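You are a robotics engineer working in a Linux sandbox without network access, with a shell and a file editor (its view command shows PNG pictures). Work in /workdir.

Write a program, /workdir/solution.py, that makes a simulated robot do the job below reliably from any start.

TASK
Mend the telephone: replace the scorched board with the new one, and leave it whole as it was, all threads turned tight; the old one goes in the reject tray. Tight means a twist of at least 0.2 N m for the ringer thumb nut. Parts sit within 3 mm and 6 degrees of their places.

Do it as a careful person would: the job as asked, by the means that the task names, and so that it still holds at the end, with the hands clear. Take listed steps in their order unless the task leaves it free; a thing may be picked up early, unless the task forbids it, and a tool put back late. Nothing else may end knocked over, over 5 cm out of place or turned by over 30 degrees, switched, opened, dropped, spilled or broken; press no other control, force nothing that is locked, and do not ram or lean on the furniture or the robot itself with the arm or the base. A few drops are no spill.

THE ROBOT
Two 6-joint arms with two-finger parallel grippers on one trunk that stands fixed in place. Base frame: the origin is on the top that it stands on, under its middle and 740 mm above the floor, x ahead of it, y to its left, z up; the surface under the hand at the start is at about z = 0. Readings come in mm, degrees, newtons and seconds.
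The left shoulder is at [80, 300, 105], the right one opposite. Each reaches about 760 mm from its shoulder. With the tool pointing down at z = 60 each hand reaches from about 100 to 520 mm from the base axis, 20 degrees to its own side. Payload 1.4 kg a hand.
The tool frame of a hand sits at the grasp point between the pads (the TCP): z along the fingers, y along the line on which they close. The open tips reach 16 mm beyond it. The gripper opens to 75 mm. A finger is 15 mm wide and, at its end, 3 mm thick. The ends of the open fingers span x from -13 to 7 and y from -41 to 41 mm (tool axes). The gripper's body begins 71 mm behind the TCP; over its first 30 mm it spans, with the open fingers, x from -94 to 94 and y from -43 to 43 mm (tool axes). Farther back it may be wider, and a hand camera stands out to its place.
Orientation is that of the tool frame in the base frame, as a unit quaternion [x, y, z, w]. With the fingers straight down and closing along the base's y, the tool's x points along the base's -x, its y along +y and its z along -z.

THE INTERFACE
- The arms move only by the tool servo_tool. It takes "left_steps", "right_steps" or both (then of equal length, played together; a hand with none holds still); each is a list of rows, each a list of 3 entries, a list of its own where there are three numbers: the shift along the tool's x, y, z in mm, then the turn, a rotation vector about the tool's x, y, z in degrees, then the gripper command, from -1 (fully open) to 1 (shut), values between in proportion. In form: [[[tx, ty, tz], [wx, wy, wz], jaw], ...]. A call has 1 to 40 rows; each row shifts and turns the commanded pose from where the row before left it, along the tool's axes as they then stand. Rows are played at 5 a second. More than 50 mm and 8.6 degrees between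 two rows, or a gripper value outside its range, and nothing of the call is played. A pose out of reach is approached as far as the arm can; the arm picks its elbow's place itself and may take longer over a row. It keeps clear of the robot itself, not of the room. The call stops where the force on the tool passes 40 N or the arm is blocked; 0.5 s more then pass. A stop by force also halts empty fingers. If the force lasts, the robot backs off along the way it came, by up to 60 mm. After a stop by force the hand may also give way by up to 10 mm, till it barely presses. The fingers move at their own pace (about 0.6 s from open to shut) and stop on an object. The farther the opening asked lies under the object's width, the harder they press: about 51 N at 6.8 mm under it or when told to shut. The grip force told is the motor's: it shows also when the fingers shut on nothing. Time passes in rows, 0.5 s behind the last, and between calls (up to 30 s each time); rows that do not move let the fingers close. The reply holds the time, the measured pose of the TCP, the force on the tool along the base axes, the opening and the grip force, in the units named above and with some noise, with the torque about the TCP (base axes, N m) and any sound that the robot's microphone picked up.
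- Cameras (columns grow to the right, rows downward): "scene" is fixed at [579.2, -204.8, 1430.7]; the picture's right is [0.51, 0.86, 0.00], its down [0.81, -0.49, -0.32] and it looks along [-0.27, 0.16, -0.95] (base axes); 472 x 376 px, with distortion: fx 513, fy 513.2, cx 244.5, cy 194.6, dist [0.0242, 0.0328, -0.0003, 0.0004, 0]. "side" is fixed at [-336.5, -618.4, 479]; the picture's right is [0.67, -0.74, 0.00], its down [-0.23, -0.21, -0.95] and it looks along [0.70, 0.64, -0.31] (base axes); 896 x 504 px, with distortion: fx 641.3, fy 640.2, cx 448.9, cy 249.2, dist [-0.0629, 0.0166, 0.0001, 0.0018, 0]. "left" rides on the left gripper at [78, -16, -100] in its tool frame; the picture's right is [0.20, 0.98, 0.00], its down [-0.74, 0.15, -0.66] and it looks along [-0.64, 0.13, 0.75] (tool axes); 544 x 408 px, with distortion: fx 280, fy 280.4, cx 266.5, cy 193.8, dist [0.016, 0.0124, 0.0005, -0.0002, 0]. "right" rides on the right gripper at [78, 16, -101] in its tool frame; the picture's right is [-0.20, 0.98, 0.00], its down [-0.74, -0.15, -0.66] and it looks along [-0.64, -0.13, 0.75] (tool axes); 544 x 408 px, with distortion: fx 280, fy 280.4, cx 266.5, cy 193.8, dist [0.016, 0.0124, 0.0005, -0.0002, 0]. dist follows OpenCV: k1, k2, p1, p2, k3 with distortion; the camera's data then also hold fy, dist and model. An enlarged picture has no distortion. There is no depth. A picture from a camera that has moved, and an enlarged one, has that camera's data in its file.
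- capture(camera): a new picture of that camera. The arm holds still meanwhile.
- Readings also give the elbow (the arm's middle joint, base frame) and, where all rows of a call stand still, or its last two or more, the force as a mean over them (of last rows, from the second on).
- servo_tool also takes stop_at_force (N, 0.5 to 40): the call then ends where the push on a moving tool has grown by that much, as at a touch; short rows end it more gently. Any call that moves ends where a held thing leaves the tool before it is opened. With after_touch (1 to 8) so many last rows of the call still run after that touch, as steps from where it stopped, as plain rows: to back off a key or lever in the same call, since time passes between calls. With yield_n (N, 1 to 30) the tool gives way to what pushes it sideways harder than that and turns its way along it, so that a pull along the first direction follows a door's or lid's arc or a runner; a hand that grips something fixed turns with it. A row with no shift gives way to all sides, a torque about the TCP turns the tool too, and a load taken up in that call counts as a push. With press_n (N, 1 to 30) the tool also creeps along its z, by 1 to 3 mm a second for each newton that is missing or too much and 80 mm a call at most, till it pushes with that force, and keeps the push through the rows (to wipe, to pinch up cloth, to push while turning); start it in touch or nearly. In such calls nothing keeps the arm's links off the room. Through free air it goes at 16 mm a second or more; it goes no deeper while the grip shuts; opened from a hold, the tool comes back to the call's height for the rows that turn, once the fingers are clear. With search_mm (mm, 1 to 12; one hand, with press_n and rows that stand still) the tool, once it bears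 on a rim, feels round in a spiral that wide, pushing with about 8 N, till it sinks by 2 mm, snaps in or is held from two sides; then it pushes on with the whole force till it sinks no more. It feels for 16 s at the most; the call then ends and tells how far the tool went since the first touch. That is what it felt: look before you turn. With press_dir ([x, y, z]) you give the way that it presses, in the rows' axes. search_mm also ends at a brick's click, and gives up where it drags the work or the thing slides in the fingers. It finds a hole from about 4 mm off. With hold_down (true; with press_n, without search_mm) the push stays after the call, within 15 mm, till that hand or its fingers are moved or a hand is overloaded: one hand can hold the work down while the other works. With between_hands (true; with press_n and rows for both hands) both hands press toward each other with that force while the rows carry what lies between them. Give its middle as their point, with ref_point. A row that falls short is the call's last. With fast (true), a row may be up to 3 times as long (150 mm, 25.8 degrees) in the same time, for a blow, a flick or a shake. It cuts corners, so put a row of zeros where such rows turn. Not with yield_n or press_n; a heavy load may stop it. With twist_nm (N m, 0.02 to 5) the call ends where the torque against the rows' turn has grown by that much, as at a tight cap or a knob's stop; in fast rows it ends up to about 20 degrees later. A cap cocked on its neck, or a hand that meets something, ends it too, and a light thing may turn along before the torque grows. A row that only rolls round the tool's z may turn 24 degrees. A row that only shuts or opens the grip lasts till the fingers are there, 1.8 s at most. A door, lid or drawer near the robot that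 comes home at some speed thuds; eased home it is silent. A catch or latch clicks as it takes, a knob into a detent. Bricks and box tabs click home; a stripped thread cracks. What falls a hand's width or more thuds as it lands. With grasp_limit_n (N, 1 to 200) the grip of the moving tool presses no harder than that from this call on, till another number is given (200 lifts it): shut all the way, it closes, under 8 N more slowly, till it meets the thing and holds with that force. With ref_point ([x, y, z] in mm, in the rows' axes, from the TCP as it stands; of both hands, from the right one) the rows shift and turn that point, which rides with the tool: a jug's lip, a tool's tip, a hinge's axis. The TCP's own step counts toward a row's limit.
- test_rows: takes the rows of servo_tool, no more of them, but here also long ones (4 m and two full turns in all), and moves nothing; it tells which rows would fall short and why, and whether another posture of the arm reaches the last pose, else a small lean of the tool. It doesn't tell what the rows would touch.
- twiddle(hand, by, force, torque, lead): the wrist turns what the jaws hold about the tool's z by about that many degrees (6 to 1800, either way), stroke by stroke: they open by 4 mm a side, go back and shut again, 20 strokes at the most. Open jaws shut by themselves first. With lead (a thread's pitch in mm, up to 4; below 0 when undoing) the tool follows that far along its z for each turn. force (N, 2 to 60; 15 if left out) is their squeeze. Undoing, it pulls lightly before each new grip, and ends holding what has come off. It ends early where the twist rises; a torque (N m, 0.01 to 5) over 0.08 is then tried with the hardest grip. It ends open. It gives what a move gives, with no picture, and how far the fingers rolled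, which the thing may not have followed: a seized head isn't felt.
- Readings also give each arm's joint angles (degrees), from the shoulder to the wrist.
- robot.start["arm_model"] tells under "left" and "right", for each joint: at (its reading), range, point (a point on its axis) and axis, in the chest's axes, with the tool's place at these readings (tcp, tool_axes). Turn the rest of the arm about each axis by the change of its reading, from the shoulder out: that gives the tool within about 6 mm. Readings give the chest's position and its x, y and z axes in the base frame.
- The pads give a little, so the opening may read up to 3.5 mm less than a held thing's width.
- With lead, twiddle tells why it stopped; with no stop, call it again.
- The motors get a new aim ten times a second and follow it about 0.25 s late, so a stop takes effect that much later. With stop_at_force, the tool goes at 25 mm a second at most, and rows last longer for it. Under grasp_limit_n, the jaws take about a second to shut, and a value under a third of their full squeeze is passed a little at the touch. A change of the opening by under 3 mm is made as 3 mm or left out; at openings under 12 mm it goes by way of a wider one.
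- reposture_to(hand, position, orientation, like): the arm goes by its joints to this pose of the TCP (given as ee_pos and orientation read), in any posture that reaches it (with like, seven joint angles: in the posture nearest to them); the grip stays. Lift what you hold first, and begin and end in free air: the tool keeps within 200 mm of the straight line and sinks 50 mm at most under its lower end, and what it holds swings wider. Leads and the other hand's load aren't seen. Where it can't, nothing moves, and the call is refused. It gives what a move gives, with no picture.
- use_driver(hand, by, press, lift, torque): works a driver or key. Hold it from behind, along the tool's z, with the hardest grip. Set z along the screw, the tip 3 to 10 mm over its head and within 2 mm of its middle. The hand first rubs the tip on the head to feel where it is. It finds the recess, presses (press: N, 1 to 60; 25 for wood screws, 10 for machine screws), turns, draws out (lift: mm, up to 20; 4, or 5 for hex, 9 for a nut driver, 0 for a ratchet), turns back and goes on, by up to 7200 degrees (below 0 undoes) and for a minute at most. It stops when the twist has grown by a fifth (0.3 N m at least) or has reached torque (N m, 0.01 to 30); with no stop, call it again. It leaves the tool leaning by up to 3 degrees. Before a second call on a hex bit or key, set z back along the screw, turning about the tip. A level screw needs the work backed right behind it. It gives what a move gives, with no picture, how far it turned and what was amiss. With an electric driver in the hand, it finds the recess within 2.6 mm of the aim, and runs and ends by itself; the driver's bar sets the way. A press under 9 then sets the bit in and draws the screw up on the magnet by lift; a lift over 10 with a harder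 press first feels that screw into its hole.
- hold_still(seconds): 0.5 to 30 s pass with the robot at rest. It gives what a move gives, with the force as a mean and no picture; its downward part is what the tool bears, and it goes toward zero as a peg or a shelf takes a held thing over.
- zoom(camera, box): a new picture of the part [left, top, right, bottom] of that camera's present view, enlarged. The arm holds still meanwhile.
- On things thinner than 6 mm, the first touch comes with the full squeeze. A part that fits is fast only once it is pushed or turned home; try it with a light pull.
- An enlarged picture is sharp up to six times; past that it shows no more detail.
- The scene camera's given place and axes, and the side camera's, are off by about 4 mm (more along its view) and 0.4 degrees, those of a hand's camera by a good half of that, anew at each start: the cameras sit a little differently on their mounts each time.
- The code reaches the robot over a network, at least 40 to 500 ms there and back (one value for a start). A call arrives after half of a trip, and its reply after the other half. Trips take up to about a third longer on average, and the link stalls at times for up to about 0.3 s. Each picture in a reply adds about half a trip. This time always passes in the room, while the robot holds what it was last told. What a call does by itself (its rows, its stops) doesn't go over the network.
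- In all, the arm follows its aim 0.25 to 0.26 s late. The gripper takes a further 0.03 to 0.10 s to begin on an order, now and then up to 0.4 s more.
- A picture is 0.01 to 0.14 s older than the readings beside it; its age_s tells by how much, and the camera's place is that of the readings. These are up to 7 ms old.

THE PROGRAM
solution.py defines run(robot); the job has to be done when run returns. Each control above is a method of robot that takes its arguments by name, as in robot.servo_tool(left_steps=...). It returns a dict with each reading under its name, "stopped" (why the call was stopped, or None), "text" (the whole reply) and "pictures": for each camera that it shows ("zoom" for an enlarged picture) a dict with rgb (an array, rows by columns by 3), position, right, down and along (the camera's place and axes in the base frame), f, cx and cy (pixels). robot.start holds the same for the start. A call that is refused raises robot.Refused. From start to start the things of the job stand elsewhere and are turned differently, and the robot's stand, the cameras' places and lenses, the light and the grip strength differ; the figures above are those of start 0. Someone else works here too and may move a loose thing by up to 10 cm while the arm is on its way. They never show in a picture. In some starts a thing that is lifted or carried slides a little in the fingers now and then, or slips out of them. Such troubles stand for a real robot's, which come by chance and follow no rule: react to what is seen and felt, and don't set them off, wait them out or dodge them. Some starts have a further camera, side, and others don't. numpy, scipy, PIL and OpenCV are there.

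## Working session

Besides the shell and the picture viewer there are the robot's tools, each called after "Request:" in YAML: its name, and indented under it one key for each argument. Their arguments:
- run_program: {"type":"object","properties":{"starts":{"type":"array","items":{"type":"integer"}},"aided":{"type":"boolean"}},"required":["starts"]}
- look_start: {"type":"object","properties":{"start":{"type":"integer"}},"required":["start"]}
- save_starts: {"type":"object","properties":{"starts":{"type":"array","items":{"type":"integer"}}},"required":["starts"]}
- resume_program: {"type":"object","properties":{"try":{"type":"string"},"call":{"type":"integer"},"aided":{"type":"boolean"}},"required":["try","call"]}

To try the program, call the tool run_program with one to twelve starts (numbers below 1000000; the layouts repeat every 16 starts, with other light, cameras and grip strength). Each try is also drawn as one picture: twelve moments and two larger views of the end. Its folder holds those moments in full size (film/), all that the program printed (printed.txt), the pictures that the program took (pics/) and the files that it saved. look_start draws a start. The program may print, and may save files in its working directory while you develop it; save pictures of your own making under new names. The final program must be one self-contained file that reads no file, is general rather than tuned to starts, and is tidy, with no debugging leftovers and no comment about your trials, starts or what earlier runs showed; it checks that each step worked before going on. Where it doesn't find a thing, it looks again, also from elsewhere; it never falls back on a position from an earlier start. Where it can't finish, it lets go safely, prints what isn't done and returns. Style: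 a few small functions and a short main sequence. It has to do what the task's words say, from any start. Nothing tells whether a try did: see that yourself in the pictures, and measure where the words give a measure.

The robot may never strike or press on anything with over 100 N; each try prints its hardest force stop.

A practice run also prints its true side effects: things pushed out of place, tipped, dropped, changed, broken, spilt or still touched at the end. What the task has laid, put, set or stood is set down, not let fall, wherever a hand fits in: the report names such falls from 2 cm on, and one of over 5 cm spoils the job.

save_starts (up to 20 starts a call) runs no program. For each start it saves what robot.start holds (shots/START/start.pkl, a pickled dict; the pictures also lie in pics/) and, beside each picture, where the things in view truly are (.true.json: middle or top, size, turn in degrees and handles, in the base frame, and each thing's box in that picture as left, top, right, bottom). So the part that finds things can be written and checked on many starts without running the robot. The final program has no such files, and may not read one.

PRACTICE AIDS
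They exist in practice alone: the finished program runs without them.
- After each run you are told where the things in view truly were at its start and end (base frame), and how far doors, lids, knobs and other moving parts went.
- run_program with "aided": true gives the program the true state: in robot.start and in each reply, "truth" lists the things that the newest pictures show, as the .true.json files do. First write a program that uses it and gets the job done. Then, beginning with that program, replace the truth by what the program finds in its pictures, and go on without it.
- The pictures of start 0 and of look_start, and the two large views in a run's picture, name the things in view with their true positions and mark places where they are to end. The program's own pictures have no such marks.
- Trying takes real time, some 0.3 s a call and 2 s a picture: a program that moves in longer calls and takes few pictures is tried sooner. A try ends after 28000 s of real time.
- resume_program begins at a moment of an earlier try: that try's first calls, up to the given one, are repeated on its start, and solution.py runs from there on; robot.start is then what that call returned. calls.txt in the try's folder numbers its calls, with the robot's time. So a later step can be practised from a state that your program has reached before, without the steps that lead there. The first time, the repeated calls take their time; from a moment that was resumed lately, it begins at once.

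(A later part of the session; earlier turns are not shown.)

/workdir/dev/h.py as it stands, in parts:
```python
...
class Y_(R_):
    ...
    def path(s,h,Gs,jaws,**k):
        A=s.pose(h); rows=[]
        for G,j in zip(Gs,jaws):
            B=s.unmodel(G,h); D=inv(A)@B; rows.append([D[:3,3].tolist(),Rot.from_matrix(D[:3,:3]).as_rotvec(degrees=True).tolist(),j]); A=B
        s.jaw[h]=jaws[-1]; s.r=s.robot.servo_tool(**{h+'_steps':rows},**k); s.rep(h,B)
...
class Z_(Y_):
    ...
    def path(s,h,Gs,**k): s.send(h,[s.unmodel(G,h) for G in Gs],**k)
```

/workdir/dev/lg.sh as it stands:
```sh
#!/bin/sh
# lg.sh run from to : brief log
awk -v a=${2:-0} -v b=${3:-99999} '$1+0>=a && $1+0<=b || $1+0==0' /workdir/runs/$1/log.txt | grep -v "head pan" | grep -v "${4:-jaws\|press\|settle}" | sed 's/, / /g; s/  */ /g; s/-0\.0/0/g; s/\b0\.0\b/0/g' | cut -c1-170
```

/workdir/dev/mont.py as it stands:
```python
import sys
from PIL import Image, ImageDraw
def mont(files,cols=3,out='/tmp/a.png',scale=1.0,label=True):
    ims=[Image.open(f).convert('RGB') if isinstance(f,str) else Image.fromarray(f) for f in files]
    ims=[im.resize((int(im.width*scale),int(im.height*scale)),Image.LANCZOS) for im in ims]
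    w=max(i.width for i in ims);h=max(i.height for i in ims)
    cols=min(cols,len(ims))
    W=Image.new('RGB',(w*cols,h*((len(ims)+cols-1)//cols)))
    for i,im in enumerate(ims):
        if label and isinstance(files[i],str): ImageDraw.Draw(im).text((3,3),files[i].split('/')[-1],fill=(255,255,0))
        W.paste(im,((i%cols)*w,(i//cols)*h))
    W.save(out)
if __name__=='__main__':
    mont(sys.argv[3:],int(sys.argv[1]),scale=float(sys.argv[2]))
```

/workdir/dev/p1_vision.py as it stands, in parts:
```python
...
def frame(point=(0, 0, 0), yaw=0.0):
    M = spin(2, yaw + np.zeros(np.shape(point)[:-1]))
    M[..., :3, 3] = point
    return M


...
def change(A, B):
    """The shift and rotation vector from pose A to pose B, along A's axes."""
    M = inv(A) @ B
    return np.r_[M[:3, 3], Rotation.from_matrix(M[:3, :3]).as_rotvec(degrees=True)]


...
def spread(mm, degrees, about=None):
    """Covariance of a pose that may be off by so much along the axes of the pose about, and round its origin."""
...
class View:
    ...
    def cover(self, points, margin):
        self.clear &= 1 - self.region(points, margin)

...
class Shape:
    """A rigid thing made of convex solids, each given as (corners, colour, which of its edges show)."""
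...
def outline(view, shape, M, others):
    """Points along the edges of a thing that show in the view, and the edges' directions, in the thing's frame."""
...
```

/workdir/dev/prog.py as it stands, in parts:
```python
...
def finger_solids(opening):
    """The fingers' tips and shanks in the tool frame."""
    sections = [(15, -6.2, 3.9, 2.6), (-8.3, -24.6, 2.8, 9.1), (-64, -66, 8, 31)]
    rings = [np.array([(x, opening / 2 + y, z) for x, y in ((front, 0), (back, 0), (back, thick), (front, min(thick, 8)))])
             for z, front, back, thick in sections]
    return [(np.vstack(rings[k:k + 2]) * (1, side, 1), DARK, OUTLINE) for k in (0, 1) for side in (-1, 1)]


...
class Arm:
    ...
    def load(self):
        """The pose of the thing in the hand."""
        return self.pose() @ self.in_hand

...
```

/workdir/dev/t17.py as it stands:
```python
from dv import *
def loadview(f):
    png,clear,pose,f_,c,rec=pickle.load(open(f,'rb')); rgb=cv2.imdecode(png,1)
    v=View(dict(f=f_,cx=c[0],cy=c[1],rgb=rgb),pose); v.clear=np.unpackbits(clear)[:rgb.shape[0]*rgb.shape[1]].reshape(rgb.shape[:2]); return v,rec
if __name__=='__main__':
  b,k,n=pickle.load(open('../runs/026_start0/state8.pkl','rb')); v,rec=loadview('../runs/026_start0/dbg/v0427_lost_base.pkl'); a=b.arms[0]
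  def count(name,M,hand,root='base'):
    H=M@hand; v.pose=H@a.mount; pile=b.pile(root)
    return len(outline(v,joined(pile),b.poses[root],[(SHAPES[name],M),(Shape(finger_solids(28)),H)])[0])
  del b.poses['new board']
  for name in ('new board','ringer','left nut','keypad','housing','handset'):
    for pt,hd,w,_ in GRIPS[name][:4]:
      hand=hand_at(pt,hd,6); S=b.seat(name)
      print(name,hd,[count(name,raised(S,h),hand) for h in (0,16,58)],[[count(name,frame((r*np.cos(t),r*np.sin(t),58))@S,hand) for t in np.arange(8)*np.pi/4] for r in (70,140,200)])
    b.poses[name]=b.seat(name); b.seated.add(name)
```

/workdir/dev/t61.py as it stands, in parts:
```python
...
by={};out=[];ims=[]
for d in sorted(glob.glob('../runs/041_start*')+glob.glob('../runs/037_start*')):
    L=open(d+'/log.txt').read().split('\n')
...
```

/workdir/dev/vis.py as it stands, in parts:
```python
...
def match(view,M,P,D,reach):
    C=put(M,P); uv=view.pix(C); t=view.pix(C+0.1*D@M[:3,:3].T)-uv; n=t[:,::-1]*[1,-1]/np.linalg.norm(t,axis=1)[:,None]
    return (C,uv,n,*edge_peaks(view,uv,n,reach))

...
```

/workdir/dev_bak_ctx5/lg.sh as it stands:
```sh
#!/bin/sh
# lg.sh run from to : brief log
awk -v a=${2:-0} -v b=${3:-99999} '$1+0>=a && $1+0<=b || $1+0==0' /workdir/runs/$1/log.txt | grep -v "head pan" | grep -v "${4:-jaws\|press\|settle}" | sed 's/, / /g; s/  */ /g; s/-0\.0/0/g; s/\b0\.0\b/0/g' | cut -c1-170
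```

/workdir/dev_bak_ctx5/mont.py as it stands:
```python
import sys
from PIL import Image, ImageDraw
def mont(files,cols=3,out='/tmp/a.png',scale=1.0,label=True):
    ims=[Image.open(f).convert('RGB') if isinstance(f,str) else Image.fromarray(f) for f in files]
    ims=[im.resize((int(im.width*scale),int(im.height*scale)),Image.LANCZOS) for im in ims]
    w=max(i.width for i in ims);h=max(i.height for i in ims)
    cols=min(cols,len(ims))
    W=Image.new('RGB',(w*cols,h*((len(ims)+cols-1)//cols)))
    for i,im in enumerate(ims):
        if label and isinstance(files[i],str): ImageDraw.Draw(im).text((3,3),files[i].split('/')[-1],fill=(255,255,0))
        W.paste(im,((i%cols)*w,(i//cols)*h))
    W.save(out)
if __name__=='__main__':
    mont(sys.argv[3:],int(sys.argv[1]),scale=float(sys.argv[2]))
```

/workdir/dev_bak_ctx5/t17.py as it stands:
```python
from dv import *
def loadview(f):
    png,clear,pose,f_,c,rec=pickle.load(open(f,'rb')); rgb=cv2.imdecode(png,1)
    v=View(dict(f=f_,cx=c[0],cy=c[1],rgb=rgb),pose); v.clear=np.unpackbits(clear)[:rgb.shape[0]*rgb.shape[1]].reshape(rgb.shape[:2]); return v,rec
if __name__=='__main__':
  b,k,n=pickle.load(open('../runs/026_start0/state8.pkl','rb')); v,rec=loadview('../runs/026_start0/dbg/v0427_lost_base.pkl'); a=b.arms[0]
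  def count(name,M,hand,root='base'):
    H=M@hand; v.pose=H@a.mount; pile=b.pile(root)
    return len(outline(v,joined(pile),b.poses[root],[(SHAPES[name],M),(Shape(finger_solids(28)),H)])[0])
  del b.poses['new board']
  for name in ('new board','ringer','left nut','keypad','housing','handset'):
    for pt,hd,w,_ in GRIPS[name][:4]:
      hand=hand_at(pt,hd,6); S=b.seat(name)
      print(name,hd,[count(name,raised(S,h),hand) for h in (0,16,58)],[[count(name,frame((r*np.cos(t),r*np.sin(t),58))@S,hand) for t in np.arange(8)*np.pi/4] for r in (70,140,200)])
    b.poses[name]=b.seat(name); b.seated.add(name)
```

```bash
cd /workdir; F='settle\|jaws\|sights\|withdraw\|carry\|survey\|train\|approach\|line_up\|lift'; n=$(grep "STEP 14" runs/045_start62/log.txt | awk '{print $1}'); sh dev/lg.sh 045_start62 $n 1200 $F | cut -c1-130 | awk 'NR<42 || /misfit|PRINT|touch/' | head -75
```

```text
 909 2040 ==== STEP 14 put_back handset real 2483 cpu 208
 909 2040 reach_for handset right tilt18
 911 2047 look handset [0.4] [2.4 2.4] moved [0.9 0.6 0 0 0 -0.4] arm [0 0 0] T[4.7 4.2 0 -0.3] 0
 913 2051 look handset [0.38] [2.1 2.3] moved [0.1 -1.7 0 0 0 0.1] arm [0.1 0 0.2] T[4.7 2.4 0 -0.2] 0
 915 2055 look handset [0.4] [2.4 2.6] moved [0.2 0 0 0 0 0.2] arm [0 0 0.1] T[5.0 2.4 0 0.1] 0
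 918 2060 look handset [0.43] [2.5 2.6] moved [0.4 0.5 0 0 0.1 0.2] arm [0.1 0 0] T[5.8 1.9 0 0.3] 0
 922 2067 held handset [0.46 0.44] slid [0 0 0.2 0.4 0.2 0] o 33.6 T[5.5 1.7 0.4 0.7] 0
 922 2067 lower_onto_base
 924 2076 held handset [0.45 0.45] slid [0.1 0.1 -0.4 0.3 -0.4 -0.1] o 33.6 T[0.6 -7.9 1.4 0.7] 1
 924 2076 look base [0.53] [4.9 4.9] moved [0.3 0.4 0 0 0 -0.2] arm [0 0 0.1] T[2.2 -8.2 0 0] 0
 927 2081 held handset [0.35 143] slid [0.3 -0.2 4.6 -0.1 -3.9 0.4] o 33.6 T[4.1 -7.8 5.4 0.7] 1
 927 2081 look base [0.53] [] moved [0.2 0.3 0 0 0 -0.2] arm [0 0 0.1] T[2.4 -7.9 0 -0.1] 0
 930 2086 held handset [0.31 0.31] slid [0.2 0 0 0.1 -0.9 -0.1] o 33.6 T[2.2 -8.4 11.7 0.7] 4
 930 2086 look base [0.53] [] moved [-0.1 -0.2 0.2 0 -0.1 0] arm [0 0 0.1] T[2.3 -8.1 0.2 -0.1] 0
 935 2091 held handset [0.32 0.32] slid [0 0 -0.3 0.1 -0.1 0] o 33.6 T[2.5 -8.2 13.0 0.8] 5
 935 2091 look base [0.54] [] moved [0.3 0.1 0 0 -0.1 0] arm [-0.1 0 0] T[2.6 -8.0 0 -0.1] 0
 941 2102 touch_down 7.3
 942 2102 held handset [0.27 0.25] slid [0.3 0.1 0.7 0 -1.7 0] o 33.6 T[2.4 -7.9 15.1 0.8] 6
 942 2102 misfit [0.3 0.1 8.9]
 945 2107 held handset [0.25 0.26] slid [-0.2 0.1 -1.6 0.1 0.8 -0.2] o 33.6 T[2.6 -6.9 13.5 0.5] 6
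 947 2113 held handset [0.27 0.27] slid [0.1 0 1.0 0 -0.9 0.2] o 33.6 T[0.6 -8.8 13.5 0.4] 5
 947 2113 look base [0.67] [5.7 5.8] moved [-0.5 0 0.1 0 0 0.3] arm [0 0 0] T[2.1 -8.0 0.1 0.2] 0
 950 2118 held handset [0.26 0.35] slid [-0.3 0 -1.7 0 1.4 -0.4] o 33.6 T[0.8 -8.3 14.6 -0.2] 6
 950 2118 look base [0.53] [] moved [-0.2 -0.1 0.3 0 0 -0.2] arm [0.1 0 0.2] T[2.0 -8.1 0.3 -0.1] 0
 954 2123 held handset [0.35 0.35] slid [-0.2 0 -0.6 0 0.9 0] o 33.6 T[1.0 -8.1 10.6 -0.1] 5
 954 2123 look base [0.53] [] moved [0.3 -0.1 0.1 -0.1 0 0] arm [0 0 0] T[2.2 -8.2 0.1 -0.1] 0
 957 2126 held handset [0.35 0.34] slid [0.1 0 0.7 0.1 -0.3 0.1] o 33.6 T[2.5 -7.4 8.7 0] 4
 957 2126 look base [0.53] [] moved [0.4 1.0 -0.2 -0.1 0 -0.1] arm [-0.1 0.2 0] T[2.6 -7.1 -0.2 -0.2] 0
 961 2130 held handset [0.35 0.34] slid [-0.1 0 -0.5 0.1 0.5 -0.1] o 33.6 T[1.2 -8.0 9.5 0.8] 4
 961 2130 look base [0.53] [] moved [-0.1 -0.5 0.1 -0.1 0 -0.1] arm [0 0 0] T[2.5 -7.6 0.1 -0.2] 0
 971 2143 touch_down 4.5
 972 2143 held handset [0.41 143] slid [-0.5 0.3 -2.9 0.1 1.9 -0.5] o 33.6 T[-0.5 -7.6 6.9 0.2] 5
 972 2143 misfit [3.7 0.5 6.8]
 975 2150 held handset [0.43 0.43] slid [-0.2 -0.2 1.1 -0.3 1.6 0.4] o 33.6 T[-0.9 -7.4 7.5 0.5] 4
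 977 2155 held handset [0.44 0.43] slid [0 -0.1 0.1 -0.2 0 0.1] o 33.6 T[0.2 -8.2 -0.1 0.8] 1
 977 2155 look base [0.52] [4.4 4.5] moved [0.6 -0.6 0 0 0 0.2] arm [0 0 0] T[3.0 -8.2 0 0] 0
 980 2161 held handset [0.37 143] slid [0.5 -0.1 3.4 0.1 -4.0 0.2] o 33.6 T[3.5 -8.7 4.3 0.1] 1
 980 2161 look base [0.54] [] moved [-0.7 -0.4 0.2 0 0 -0.1] arm [0 0 0.1] T[2.3 -8.6 0.2 -0.1] 0
 988 2170 held handset [0.34 0.34] slid [0.1 0 0 0.1 -0.7 0] o 33.6 T[2.5 -7.2 11.0 0.9] 4
 988 2170 look base [0.52] [] moved [0.4 1.3 -0.1 0 -0.1 -0.1] arm [-0.1 0.1 0] T[2.7 -7.3 -0.1 -0.1] 0
1000 2188 touch_down 6.6
1001 2188 misfit [5.5 0.4 10.0]
1023 2225 touch_down 4.3
1024 2225 misfit [3.0 0.4 7.5]
1054 2270 touch_down 6.5
1055 2270 misfit [4.0 0.5 10.0]
1083 2312 touch_down 5.9
1084 2312 misfit [2.4 0.3 6.8]
1110 2353 touch_down 6.1
1111 2353 misfit [1.6 0.2 7.4]
1114 2359 PRINT handset: the handset doesn't go onto its seat
1135 2394 touch_down 4.8
1136 2394 misfit [3.7 0 13.3]
1162 2436 touch_down 3.5
1163 2436 misfit [2.9 0.3 5.9]
1195 2481 misfit [5.5 0.3 0.2]
1195 2481 misfit [5.5 0.3 0.2]
```

```bash
cd /workdir/dev; cat > t65.py <<'E'
from t17 import *
import re
for d in sorted(glob.glob('../runs/04[15]_start*')+glob.glob('../runs/037_start*')):
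  for l in open(d+'/log.txt'):
    m=re.match(r'\s*(\d+)\s+\d+\s+held (.*?) \[([\d.]+), 14\d\] slid (\[.*?\]) o \S+ (T.*)',l)
    if not m: continue
    f=f"{d}/dbg/v{int(m[1]):04d}_held_{m[2].replace(' ','')}.pkl"
    try: v,rec=loadview(f)
    except Exception: continue
    name=rec['held']; shape,M,pads,fingers=SHAPES[name],rec['hand']@rec['in_hand'],inv(rec['in_hand'])@frame(PAD),[(Shape(finger_solids(rec['opening'])),rec['hand'])]
    along=.1 if name=='handset' else 1; firm=spread((1.5*along,.7,1.5),(1,2,1),pads)
    n=max((fit(v,shape,M,firm,fingers,reaches=r) for r in ((4,3),(12,6,3))),key=lambda m:m[2])
    s=np.array(eval(m[4]))
    if norm(s[:3])>2.5 or norm(s[3:])>2.5: print(d[8:],m[1],name,'narrow',round(n[2],2),np.round(change(M,n[0])[[0,2,4]],1),'wide',m[3],s[[0,2,4]],'ratio',round(float(m[3])/max(n[2],.01),2),m[5].replace(', ',' '))
E
python3 t65.py | cut -c1-170
```

```text
037_start21 98 keypad narrow 0.51 [ 0.5 -5.1 -0.7] wide 0.52 [-0.8 -5.4  0.4] ratio 1.02 T[-9.6 -13.0 2.5 -1.3] 1
037_start21 787 keypad narrow 0.54 [-0.4 -3.4  0.5] wide 0.55 [ 0.9 -3.6  0.5] ratio 1.02 T[7.7 -7.0 1.4 -0.7] 1
037_start22 104 keypad narrow 0.56 [-0.1 -3.5  0. ] wide 0.57 [-0.4 -3.7  0.9] ratio 1.02 T[3.2 -0.9 2.9 0.0] 2
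037_start22 416 new board narrow 0.34 [-1.5 -0.7  1.4] wide 0.57 [-0.8 -5.1  3.2] ratio 1.68 T[3.1 4.5 6.5 0.3] 4
037_start24 393 new board narrow 0.16 [-2.4 -3.4  2.7] wide 0.56 [  0.3 -14.1   0.3] ratio 3.42 T[-9.4 -0.2 1.4 -0.3] 0
037_start24 834 housing narrow 0.46 [-1.4 -8.7  0.7] wide 0.47 [-1.4 -8.8 -0.7] ratio 1.03 T[-8.8 5.0 2.7 -0.1] 2
037_start26 952 handset narrow 0.36 [0.1 0.3 0. ] wide 0.4 [-7.4  3.4 -2.7] ratio 1.1 T[6.5 1.5 1.1 1.0] 1
037_start26 960 handset narrow 0.36 [-2.1 -0.5  3.8] wide 0.41 [ 6.8 -3.3  2.9] ratio 1.13 T[-4.1 1.1 4.4 1.0] 3
037_start29 1224 handset narrow 0.31 [-0.  -0.3 -0.1] wide 0.33 [ 3.9 -2.1 -0.9] ratio 1.06 T[-4.7 -0.3 -0.0 0.1] 1
037_start29 1275 handset narrow 0.31 [ 0.1 -0.2 -0.2] wide 0.33 [-2.8  1.3  0.3] ratio 1.08 T[0.1 0.0 1.9 0.8] 1
037_start30 428 scorched board narrow 0.56 [-0.  -3.2  0.1] wide 0.56 [-0.3 -3.1  2.2] ratio 1.01 T[3.4 -3.8 4.2 -0.1] 2
037_start30 885 keypad narrow 0.59 [-0.  -3.5 -0.1] wide 0.6 [-0.1 -3.7  0.5] ratio 1.02 T[4.8 -5.5 1.2 -0.7] 1
041_start36 461 ringer narrow 0.52 [ 0.2 -2.7 -3.4] wide 0.53 [ 0.8 -0.3 -4.1] ratio 1.02 T[3.1 -9.9 4.1 -0.7] 4
041_start39 29 handset narrow 0.34 [ 1.7  1.  -2.5] wide 0.42 [-1.4  0.6 -5. ] ratio 1.25 T[-4.1 -8.4 0.3 -0.3] 0
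041_start39 31 handset narrow 0.42 [-3.1  0.2  5.5] wide 0.46 [ 1.1 -0.9  5.3] ratio 1.09 T[0.5 -10.3 10.4 -0.1] 5
041_start39 793 keypad narrow 0.5 [  0.2 -11.9  -0.2] wide 0.67 [  0.2 -12.3  -0.6] ratio 1.33 T[-0.4 -13.8 0.9 -0.8] 0
041_start39 798 keypad narrow 0.59 [ 0.4 -3.3 -0.6] wide 0.6 [-0.2 -3.4 -0.8] ratio 1.02 T[-8.4 -9.9 0.5 0.0] 0
041_start39 832 housing narrow 0.39 [ 2.2 -3.7 -0.8] wide 0.39 [-2.1 -3.2 -0.9] ratio 1.01 T[5.8 -10.8 6.7 -0.1] 4
041_start39 835 housing narrow 0.41 [ 0.9 -4.4 -0.1] wide 0.41 [-2.3 -3.9 -0.1] ratio 0.99 T[-6.3 -7.6 0.8 0.0] 1
041_start40 83 keypad narrow 0.61 [-0.1 -7.3 -0.1] wide 0.62 [-1.3 -7.5  1.1] ratio 1.02 T[6.8 5.4 4.9 -1.1] 2
041_start43 53 housing narrow 0.4 [-0.2 -3.2  0.2] wide 0.41 [-0.7 -3.4 -0.2] ratio 1.02 T[3.8 5.0 3.4 1.9] 1
041_start43 835 housing narrow 0.11 [-5.1  1.4  2. ] wide 0.38 [ -5.1 -14.1  -0.6] ratio 3.31 T[-3.6 7.2 2.1 1.3] 1
041_start43 884 handset narrow 0.35 [ 1.9 -5.  -0.6] wide 0.45 [-0.7 -6.9 -0.5] ratio 1.29 T[-4.3 8.6 0.3 1.8] 0
041_start45 1283 handset narrow 0.4 [-2.1 -1.9  2.2] wide 0.52 [ 0.6 -3.6  1.4] ratio 1.29 T[1.2 -0.2 4.9 0.7] 4
041_start45 1460 handset narrow 0.33 [-0.  -0.2 -0.1] wide 0.36 [ 3.6 -2.2 -0.6] ratio 1.09 T[-4.6 -1.5 1.0 0.9] 1
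045_start58 432 new board narrow 0.55 [-0.2 -3.8  0.1] wide 0.55 [-1.2 -3.7 -0.1] ratio 1.0 T[-0.7 -2.2 -0.4 0.8] 0
045_start60 31 handset narrow 0.2 [ 1.5 -3.1 -2.8] wide 0.34 [ 0.5 -9.1 -1.7] ratio 1.68 T[11.3 -3.2 1.1 -1.8] 2
045_start60 393 new board narrow 0.27 [ 1.1 -2.9  0.1] wide 0.53 [-2.5 -5.9 -0.3] ratio 1.94 T[4.7 10.6 0.6 -0.5] 0
045_start61 426 ringer narrow 0.35 [-0.2 -0.3  0.3] wide 0.36 [ 2.  -2.4  0.6] ratio 1.03 T[9.4 -9.5 2.4 0.8] 2
045_start62 927 handset narrow 0.32 [ 0.1  0.1 -0.1] wide 0.35 [ 0.3  4.6 -3.9] ratio 1.09 T[4.1 -7.8 5.4 0.7] 1
045_start62 972 handset narrow 0.4 [-1.9 -2.3  1.9] wide 0.41 [-0.5 -2.9  1.9] ratio 1.03 T[-0.5 -7.6 6.9 0.2] 5
045_start62 980 handset narrow 0.34 [ 3.   2.7 -3.7] wide 0.37 [ 0.5  3.4 -4. ] ratio 1.08 T[3.5 -8.7 4.3 0.1] 1
045_start62 1001 handset narrow 0.25 [ 0.2 -0.  -0.5] wide 0.43 [-0.8 -4.4  2.9] ratio 1.71 T[-1.6 -8.3 8.6 0.5] 6
045_start62 1009 handset narrow 0.32 [-0.1 -0.2  0. ] wide 0.39 [ 0.4  2.5 -3.3] ratio 1.21 T[2.8 -7.1 3.2 0.8] 1
045_start62 1024 handset narrow 0.4 [-2.  -2.6  1.8] wide 0.41 [-0.5 -3.2  1.9] ratio 1.02 T[-1.5 -7.8 7.8 0.5] 5
045_start62 1032 handset narrow 0.36 [ 3.   2.8 -3.7] wide 0.37 [ 0.5  3.5 -3.9] ratio 1.02 T[3.7 -8.2 4.2 1.0] 1
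045_start62 1055 handset narrow 0.41 [-2.9 -3.7  2.8] wide 0.44 [-0.8 -4.5  2.9] ratio 1.07 T[-2.2 -8.8 8.5 0.3] 6
045_start62 1087 handset narrow 0.36 [-2.7 -3.1  2.6] wide 0.46 [-1.  -2.7  5. ] ratio 1.29 T[-1.9 -7.3 8.4 0.4] 5
045_start62 1092 handset narrow 0.35 [ 2.8  2.5 -3.5] wide 0.39 [ 0.4  3.4 -3.7] ratio 1.13 T[3.9 -7.7 2.8 0.8] 1
045_start62 1119 handset narrow 0.32 [-2.2 -2.2  2.4] wide 0.34 [-0.5 -3.2  2.4] ratio 1.08 T[0.3 -7.5 6.5 0.1] 4
045_start62 1136 handset narrow 0.38 [-2.2 -2.6  2.1] wide 0.42 [-0.8 -1.9  4. ] ratio 1.1 T[-1.4 -8.4 9.5 0.8] 5
045_start62 1144 handset narrow 0.34 [-0.1 -0.4 -0.1] wide 0.42 [ 0.5  1.8 -3.1] ratio 1.25 T[3.3 -7.6 1.6 0.9] 1
045_start62 1163 handset narrow 0.39 [-2.1 -1.1  3.1] wide 0.42 [-0.4 -2.5  1.7] ratio 1.08 T[-0.6 -7.7 5.2 0.6] 4
045_start63 907 housing narrow 0.46 [-0.5 -5.5  0.6] wide 0.46 [-0.9 -5.3 -0.6] ratio 1.01 T[-4.6 -8.7 3.4 1.3] 2
```

```bash
cd /workdir/dev; cat > t66.py <<'E'
from t17 import *
import os
for d in sys.argv[1:]:
  d='../runs/'+d; H=None; first=None; out=[]
  for f in sorted(glob.glob(d+'/dbg/v*_held_handset.pkl')):
    n=int(f.split('/v')[-1][:4])
    if n<500: continue
    g=f.replace('held_handset','base')
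    if os.path.exists(g): r=loadview(g)[1]; H=r['found']@r['pile']['housing']
    v,rec=loadview(f); first=rec['in_hand'] if first is None or H is None else first
    if H is None: continue
    if len(out)>13: break
    shape,M,pads,fingers=SHAPES['handset'],rec['hand']@first,inv(first)@frame(PAD),[(Shape(finger_solids(rec['opening'])),rec['hand'])]
    firm=spread((.15,.7,1.5),(1,2,1),pads); res=[]
    for mask in (0,1):
        if mask:
            for s in SHAPES['housing'].solids: v.cover(put(H,s[0]),3)
        m=max((fit(v,shape,M,firm,fingers,reaches=r) for r in ((4,3),(12,6,3))),key=lambda m:m[2])
        res.append(f"{m[2]:.2f} n{len(outline(v,shape,M,fingers)[0])} {np.round(change(M,m[0])[[1,2,3,4,5]],1)}")
    out.append(f'{n} '+' | '.join(res))
  print(d); print('\n'.join(out))
E
python3 t66.py 045_start62 045_start65 037_start26 | tr -s ' '
```

```text
../runs/045_start62
924 0.44 n123 [-0.2 -0.3 -0.4 -0.3 0. ] | 0.45 n91 [-0.2 -0.3 -0.4 -0.1 0.1]
927 0.36 n123 [-0.1 -0.1 -0.1 -0.1 0.1] | 0.33 n43 [-0. -0.3 0. -0.1 0.2]
930 0.41 n123 [-0.1 0. -0.1 -0.2 0.1] | 0.37 n42 [ 0.1 -0.3 -0. -1.8 0.1]
935 0.41 n123 [-0.2 0. -0.1 -0.2 0.1] | 0.39 n42 [ 0.2 -0.4 0. -2. -0.1]
942 0.43 n123 [-0.2 0. -0.1 -0.9 0. ] | 0.32 n39 [-0.1 -0.3 -0. -0.8 0.4]
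945 0.45 n123 [-0.2 0.1 -0.3 -0.7 0. ] | 0.44 n95 [-0.1 -0.2 -0.2 -0.4 0.2]
947 0.31 n123 [ 0.1 -0.1 0. -0.4 -0.1] | 0.37 n66 [ 0.1 -0.3 -0. -0.2 0. ]
950 0.36 n123 [-0.2 0.2 -0.1 -0.8 0. ] | 0.37 n46 [-0.1 -0.1 -0. -0.8 0.4]
954 0.34 n123 [-0.1 -0. -0.1 -0.7 -0. ] | 0.39 n46 [-0.1 -0.1 -0. -0.8 0.4]
957 0.36 n123 [-0.2 0.1 -0.1 -0.8 0. ] | 0.37 n44 [-0.1 -0.1 0. -0.6 0.5]
961 0.35 n123 [-0.2 -0. -0.2 -0.7 0. ] | 0.39 n45 [-0.1 -0.1 0. -0.7 0.5]
972 0.41 n123 [-0.1 0.1 -0.1 -0.8 -0. ] | 0.34 n37 [ 0. -0.6 -0.1 -2.7 -0. ]
975 0.44 n123 [-0.1 0.1 -0.2 -0.7 -0. ] | 0.44 n95 [-0.1 -0.2 -0.2 -0.4 0.2]
977 0.44 n123 [-0.2 0.1 -0.2 -0.7 0. ] | 0.44 n94 [-0.1 -0.3 -0.3 -0.5 0.2]
../runs/045_start65
885 0.29 n137 [-0.4 0.7 -0.3 1.1 0.4] | 0.35 n67 [-0.2 0.7 -0. 1.2 0.8]
888 0.30 n137 [ 0.3 -1.1 -0. -1.9 -0.3] | 0.30 n53 [-0.3 0.7 -0. 1.1 0.8]
894 0.29 n137 [ 0.2 -0.7 0. -0.6 -0.1] | 0.29 n50 [-0.4 0.6 0. 1.2 0.8]
906 0.35 n137 [ 0.3 -1.3 0. -1.8 -0.4] | 0.31 n45 [-0.5 0.6 0. 1.4 0.8]
907 0.35 n137 [ 0.3 -1.4 0. -1.8 -0.4] | 0.31 n45 [-0.4 0.6 0. 1.3 0.8]
915 0.32 n137 [-0.3 0.4 -0.2 1.3 0.5] | 0.31 n46 [-0.5 0.5 0. 1.3 0.8]
922 0.32 n137 [ 0.3 -1.1 0. -1.4 -0.4] | 0.30 n45 [-0.4 0.6 0. 1.3 0.8]
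946 0.34 n137 [-0. 0.3 -0.1 -4.4 0.4] | 0.18 n50 [-0.2 -1.4 -0.1 -2.9 0.2]
950 0.34 n137 [ 0. 0.3 -0.1 -4.4 0.2] | 0.13 n48 [ 0.3 0.5 -0. 0.4 -0.4]
957 0.35 n137 [-0. 0.2 -0.1 -4.3 0.4] | 0.13 n48 [-0.1 -1.5 -0. -2.9 0.1]
964 0.34 n137 [-0. 0.3 -0.1 -4.3 0.3] | 0.14 n48 [ 0.4 0.3 -0. 0.1 -0.5]
../runs/037_start26
949 0.44 n124 [ 0.2 -0.4 0.3 -0.5 0.1] | 0.40 n95 [ 0.2 -0.3 0.3 -0.6 0. ]
952 0.36 n124 [ 0.1 -0.1 0.1 -0.5 0. ] | 0.39 n52 [-0.1 0.3 -0. 1. 0.8]
960 0.38 n124 [-0.3 0.7 -0.2 0.8 0.2] | 0.36 n45 [-0.3 0.1 -0.1 1.1 0.8]
964 0.38 n124 [ 0.1 -0.2 -0. -0.4 -0. ] | 0.35 n43 [-0.2 0.1 -0. 1.2 0.6]
966 0.38 n124 [-0.3 0.7 -0.2 0.8 0.2] | 0.35 n43 [-0.2 0.1 -0. 1.3 0.5]
989 0.42 n124 [0. 0.7 0. 0.7 0.1] | 0.32 n37 [-0.3 -0. -0. 1.2 0.5]
990 0.41 n124 [-0. 0.7 0. 0.8 0.2] | 0.33 n36 [-0.3 -0. 0. 1.2 0.6]
995 0.43 n124 [-0.1 0.8 -0. 0.8 0.2] | 0.32 n37 [-0.2 0.1 0. 1.3 0.4]
```

```bash
cd /workdir; python3 dev/mont.py 3 0.7 runs/045_start54/dbg/v0904_handset.jpg runs/045_start54/dbg/v0906_lost_handset.jpg runs/045_start49/dbg/v1002_lost_handset.jpg runs/045_start49/dbg/v0959_lost_base.jpg runs/045_start63/dbg/v0016_lost_base.jpg runs/045_start49/dbg/v0971_base.jpg; F='settle\|jaws\|sights\|withdraw\|carry\|survey\|train'; sh dev/lg.sh 045_start63 0 40 $F | cut -c1-190 | head -24;  sh dev/lg.sh 045_start63 800 850 $F | cut -c1-190 | head -34
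```

```text
 9 22 {'tray': [334.5 -150.1 -90.0] 'pad': [211.6 439.0 -95.3] 'new board': [211.2 438.9 -94.7] 'base': [180.3 88.5 -97.3] 'leaflet': [553.0 290.0 -102.6]} [710. 720.]
 9 22 ==== STEP 0 bring_near new board real 43 cpu 6
 9 22 plan_places new board
 9 22 ==== STEP 1 put_aside handset real 129 cpu 23
 9 22 reach_for handset left tilt12
 10 22 fingers left [0.64] [-0.5 0.9 0.7 0 0 0]
 12 50 look base [0.29] [0 2.3] moved [0.5 -0.6 -0.3 0 0 0.2] arm [13.2 4.9 -11.0] T[4.0 -6.8 -0.3 0.9] 0
 14 57 look base [0.49] [0 7.2] moved [1.8 0.9 -1.2 0.1 0 0.9] arm [6.7 -1.8 12.4] T[5.7 -5.8 -1.2 1.7] 0
 16 63 look base [0.47] [0 6.5] moved [3.2 4.0 0.3 0 -0.1 0.9] arm [8.0 5.6 14.7] T[8.8 -1.8 0.3 2.6] 0
 16 63 PRINT handset: the base is not to be seen
 16 63 back_off
 17 67 back_off
 18 68 find_again base
 20 72 reach_for handset left tilt6
 21 72 fingers left [0.64] [0 0 -0.1 0 0 0]
 23 78 look base [0.56] [0 6.8] moved [0.9 0.9 -1.1 0 0 0] arm [18.4 11.3 0.8] T[0.3 -6.1 -1.1 2.6] 0
 25 84 look base [0.55] [8.0 8.2] moved [-0.3 -1.2 -0.3 0 0 0.2] arm [5.4 -2.9 -3.0] T[0.1 -7.4 -0.3 2.8] 0
 27 93 look base [0.55] [6.3 6.5] moved [-0.4 0.2 -0.3 0 0 -0.6] arm [-1.0 -3.1 -0.4] T[-0.3 -7.2 -0.3 2.2] 0
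 29 99 look base [0.54] [6.3 6.3] moved [0.1 -0.4 0 0 -0.1 0.1] arm [0.1 0.5 -0.4] T[-0.2 -7.6 0 2.3] 0
 31 102 look base [0.54] [6.2 6.2] moved [0 0.4 -0.1 0 -0.1 0] arm [-0.1 0 -0.2] T[-0.2 -7.3 -0.1 2.4] 0
 33 106 look base [0.53] [5.7 5.8] moved [-0.1 -0.7 0.2 -0.1 -0.1 0] arm [-0.3 0.2 0] T[-0.3 -8.0 0.2 2.4] 0
 37 113 look base [0.53] [6.3 6.3] moved [-0.7 0.3 0 -0.1 -0.2 0.2] arm [-0.2 -0.1 0] T[-1.0 -7.7 0 2.5] 0
 37 113 lift
 40 119 held handset [0.39 0.33] slid [-0.1 0.1 -0.4 0 0.4 -0.2] o 33.6 T[-2.9 -8.0 0.6 2.2] 1
 800 1922 look base [0.47] [8.0 8.1] moved [-0.4 0 0.1 0 0.1 0.2] arm [0 -0.1 0] T[-0.4 -7.9 0.1 1.2] 0
 800 1922 nut_height 0.2
 805 1930 press 10 [-1.5 0.6 -1.1] F [ 0.3 -0.8 9.7]
 806 1932 ! stopped in row 3 (left hand): the torque grew by the amount asked; the commanded pose is now the measured one []
 807 1933 stroke to 310 at 126 F [2.1 0.1 0. ] [ 0.25 0.26 -0.18] off [1.0 -0.2 29.7]
 809 1934 look base [0.48] [8.3 8.4] moved [0.3 0.1 0 0 0 0] arm [0 0 0] T[-0.1 -7.8 0 1.2] 0
 809 1934 nut_height 0.2
 811 1940 ==== STEP 12 put_back keypad real 2215 cpu 170
 811 1940 reach_for keypad left tilt0
 813 1947 look keypad [0.65] [8.6 8.7] moved [-0.8 0.8 0.3 0 0 -0.1] arm [0.2 0.4 1.2] T[-9.0 -26.6 0.3 1.5] 0
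 815 1950 look keypad [0.66] [9.1 9.1] moved [1.7 0.1 0.2 0 0 -0.2] arm [0.3 0.4 0.4] T[-7.3 -26.5 0.2 1.3] 0
 817 1954 look keypad [0.66] [10.0 9.9] moved [-0.4 0.5 0.3 0 0 0] arm [0.2 0.1 0.3] T[-7.7 -25.9 0.3 1.3] 0
 819 1959 PRINT keypad: the fingers met something on the way to the keypad
 819 1959 back_off
 821 1963 back_off
 822 1965 reach_for keypad left tilt0
 824 1968 look keypad [0.66] [8.9 8.9] moved [0.3 0.1 0.1 0 0 0] arm [0 0.1 0.1] T[-7.4 -25.8 0.1 1.2] 0
 826 1971 look keypad [0.66] [8.9 8.9] moved [0 0 0.2 0 0 0] arm [0 0 0.1] T[-7.4 -25.8 0.2 1.2] 0
 828 1975 look keypad [0.66] [9.7 9.8] moved [-1.2 -0.3 0.4 0 0 0.1] arm [-0.1 -0.2 0.3] T[-8.6 -26.1 0.4 1.3] 0
 833 1984 look keypad [0.62] [9.1 9.1] moved [-0.5 -1.3 0 -0.1 0 0] arm [-0.2 0 -0.1] T[-9.0 -27.4 0 1.3] 0
 833 1984 lift
 835 1990 ! stopped in row 7 (left hand): the held thing left the tool; the commanded pose is now the measured one []
 835 1990 PRINT keypad: the left arm was stopped: stopped in row 7 (left hand): the held thing left the tool; the commanded pose is now the measured one
 835 1990 back_off
 838 1995 back_off
 839 1997 find_again keypad
 845 2009 identify keypad 3 colour 0.74 edges 0.38 [389.5 530.1 17.2 -95.5 1.1] ('T' [-23.5 13.1 -3.8] -98.0 0)
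 845 2009 reach_for keypad left tilt0
 847 2019 look keypad [0.66] [] moved [0.7 -1.7 3.8 0.7 -0.5 -0.4] arm [-0.4 0 0] T[-9.1 -27.1 0.1 2.1] 0
 849 2022 look keypad [0.67] [] moved [-0.2 0.6 0.5 0 0 0] arm [0.1 0 0] T[-9.4 -26.5 0.6 2.1] 0Traceback (most recent call last):
  File "/workdir/dev/mont.py", line 14, in <module>
    mont(sys.argv[3:],int(sys.argv[1]),scale=float(sys.argv[2]))
    ~~~~^^^^^^^^^^^^^^^^^^^^^^^^^^^^^^^^^^^^^^^^^^^^^^^^^^^^^^^^
  File "/workdir/dev/mont.py", line 4, in mont
    ims=[Image.open(f).convert('RGB') if isinstance(f,str) else Image.fromarray(f) for f in files]
         ~~~~~~~~~~^^^
    fp = builtins.open(filename, "rb")
FileNotFoundError: [Errno 2] No such file or directory: 'runs/045_start63/dbg/v0016_lost_base.jpg'
```

View /tmp/a.png

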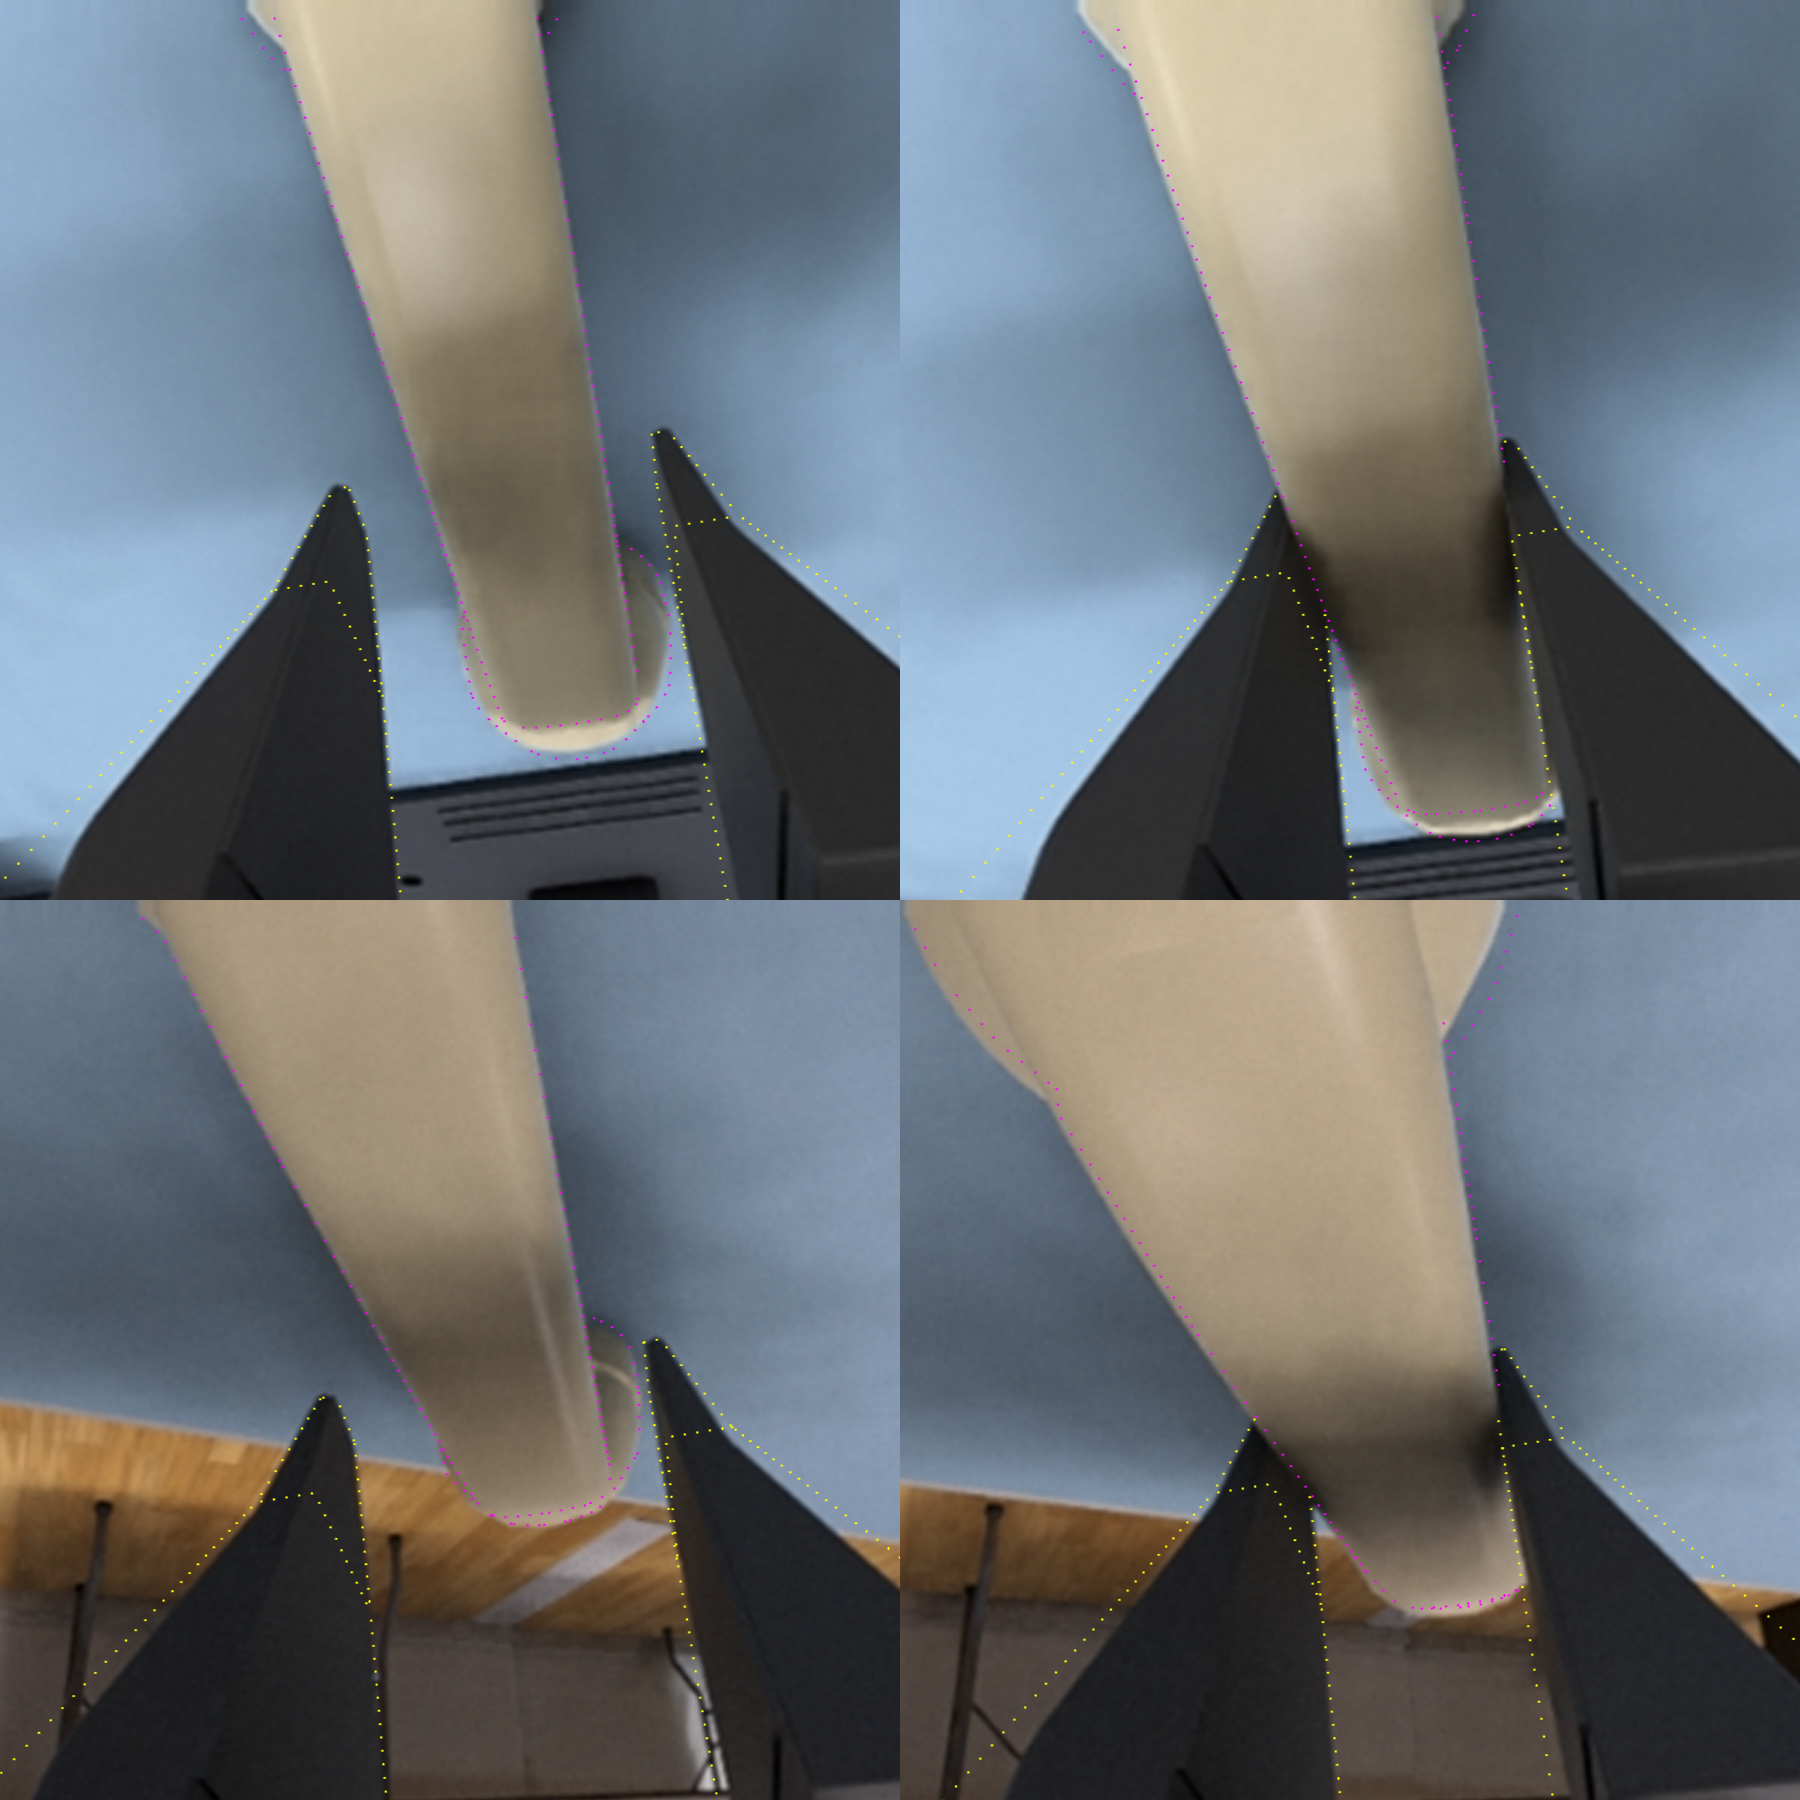

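```bash
cd /workdir; python3 dev/mont.py 3 0.6 runs/045_start54/dbg/v0904_handset.jpg runs/045_start54/dbg/v0906_lost_handset.jpg runs/045_start49/dbg/v1002_lost_handset.jpg runs/045_start49/dbg/v0959_lost_base.jpg runs/045_start49/dbg/v0971_base.jpg runs/045_start63/dbg/v0012_base.jpg && echo ok; sh dev/lg.sh 045_start63 817 833 'xxx' | grep -v look; python3 - <<'E'
import pickle,numpy as np
np.set_printoptions(precision=1,suppress=True,linewidth=200)
for m in pickle.load(open('/workdir/runs/045_start63/moves.pkl','rb')):
    if 813<=m[0]<=832: print(m[0],m[2]-m[3],m[3],m[4],m[10])
E
```

```text
ok
 0 0 survey
 817 1954 settle 0 [-0.5 -0.9 2.6 0.2 0.1 0]
 819 1959 PRINT keypad: the fingers met something on the way to the keypad
 819 1959 back_off
 821 1963 back_off
 822 1965 reach_for keypad left tilt0
 822 1965 train keypad
 823 1968 sights 107 [86.6 165.3] 167
 829 1978 settle 1 [1.1 0.1 -2.3 0 0 -0.1]
 831 1982 settle 1 [0.4 0.3 -0.3 0.1 0 -0.1]
 832 1984 jaws 0 -> 55.4 [0.2 0.3 0.2]
 833 1984 lift
814 [-1.2  2.2 -3.8  1.6  0.1 -0.1] [29.6 37.7 59.1 78.6  1.9 35.3] [-2.4 -0.2 -0.6] [10.5 -2.6  0.6  0.3 -0.1 -0.7]
816 [-1.   1.3 -3.   1.4  0.2  0.1] [29.  37.2 71.8 66.4  2.1 35. ] [-0.3 -0.5  0.4] [ 9.4 -1.8  4.6  0.5 -0.2 -0.6]
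818 [-0.9  1.4 -2.   0.6  0.   0.2] [29.1 37.4 74.7 62.7  2.4 35.1] [ 0.4 -0.2 -0.4] [ 9.1 -3.1 -0.6  0.1 -0.  -0.7]
819 [-0.6  0.7 -2.1  0.6 -0.2  0.2] [29.8 36.4 76.9 62.1  2.4 35.4] [0.5 0.  0.3] [0. 0. 0. 0. 0. 0.]
820 [-0.6  0.8 -2.   0.7 -0.3  0.2] [30.4 35.5 79.  61.5  2.4 35.6] [ 1.4  0.5 -0.4] [0. 0. 0. 0. 0. 0.]
821 [-0.9  1.7 -3.   1.4 -0.2 -0. ] [31.1 32.6 70.1 73.3  2.5 35.8] [-0.2  0.3  0.1] [ 9.  -1.6  1.3 -0.  -0.1 -0.5]
822 [-0.1 -0.5  0.1 -0.1  0.1 -0.2] [  1.1 -31.8 104.8  80.2   0.1   0.2] [-0.5 -0.8 -1.1] [0. 0. 0. 0. 0. 0.]
823 [-1.   1.7 -2.8  1.1 -0.5  0.3] [29.2 37.6 58.6 78.9  2.3 34.8] [1.2 0.5 0.9] [ 9.  -3.2 -0.1 -0.  -0.2 -0.9]
825 [-0.9  1.4 -3.   0.9 -0.2  0.1] [28.8 37.  60.  78.2  1.9 35.3] [-1.3 -0.7 -0.8] [ 6.2 -0.9  0.3  0.2 -0.1 -0.3]
827 [-0.7  1.8 -3.5  1.4  0.   0.1] [29.  36.6 72.3 66.3  2.3 34.9] [1.4 1.5 0.3] [ 5.5 -0.   2.   0.1 -0.1 -0.3]
829 [-0.8  2.  -3.4  1.1 -0.3  0.3] [29.3 36.8 71.1 67.2  2.2 35.1] [0.2 0.2 0. ] [ 4.6 -0.2 -0.2  0.1 -0.1 -0.3]
830 [-0.8  1.8 -2.6  1.  -0.5  0.3] [29.1 37.8 74.7 62.   2.3 35.3] [-0.2  0.3  0.7] [ 1.  -0.7 -1.4 -0.2  0.2 -0. ]
831 [-0.7  1.2 -2.3  1.  -0.4  0.1] [29.4 37.8 75.1 62.3  2.1 35.2] [ 0.2 -0.1 -0.2] [ 1.  -0.7 -1.2 -0.1  0.1 -0.1]
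832 [-0.7  1.2 -2.3  1.  -0.4  0. ] [29.4 37.8 75.1 62.3  2.1 35.2] [0.5 0.9 1.1] [ 1.  -0.7 -1.2 -0.1  0.1 -0.1]
```

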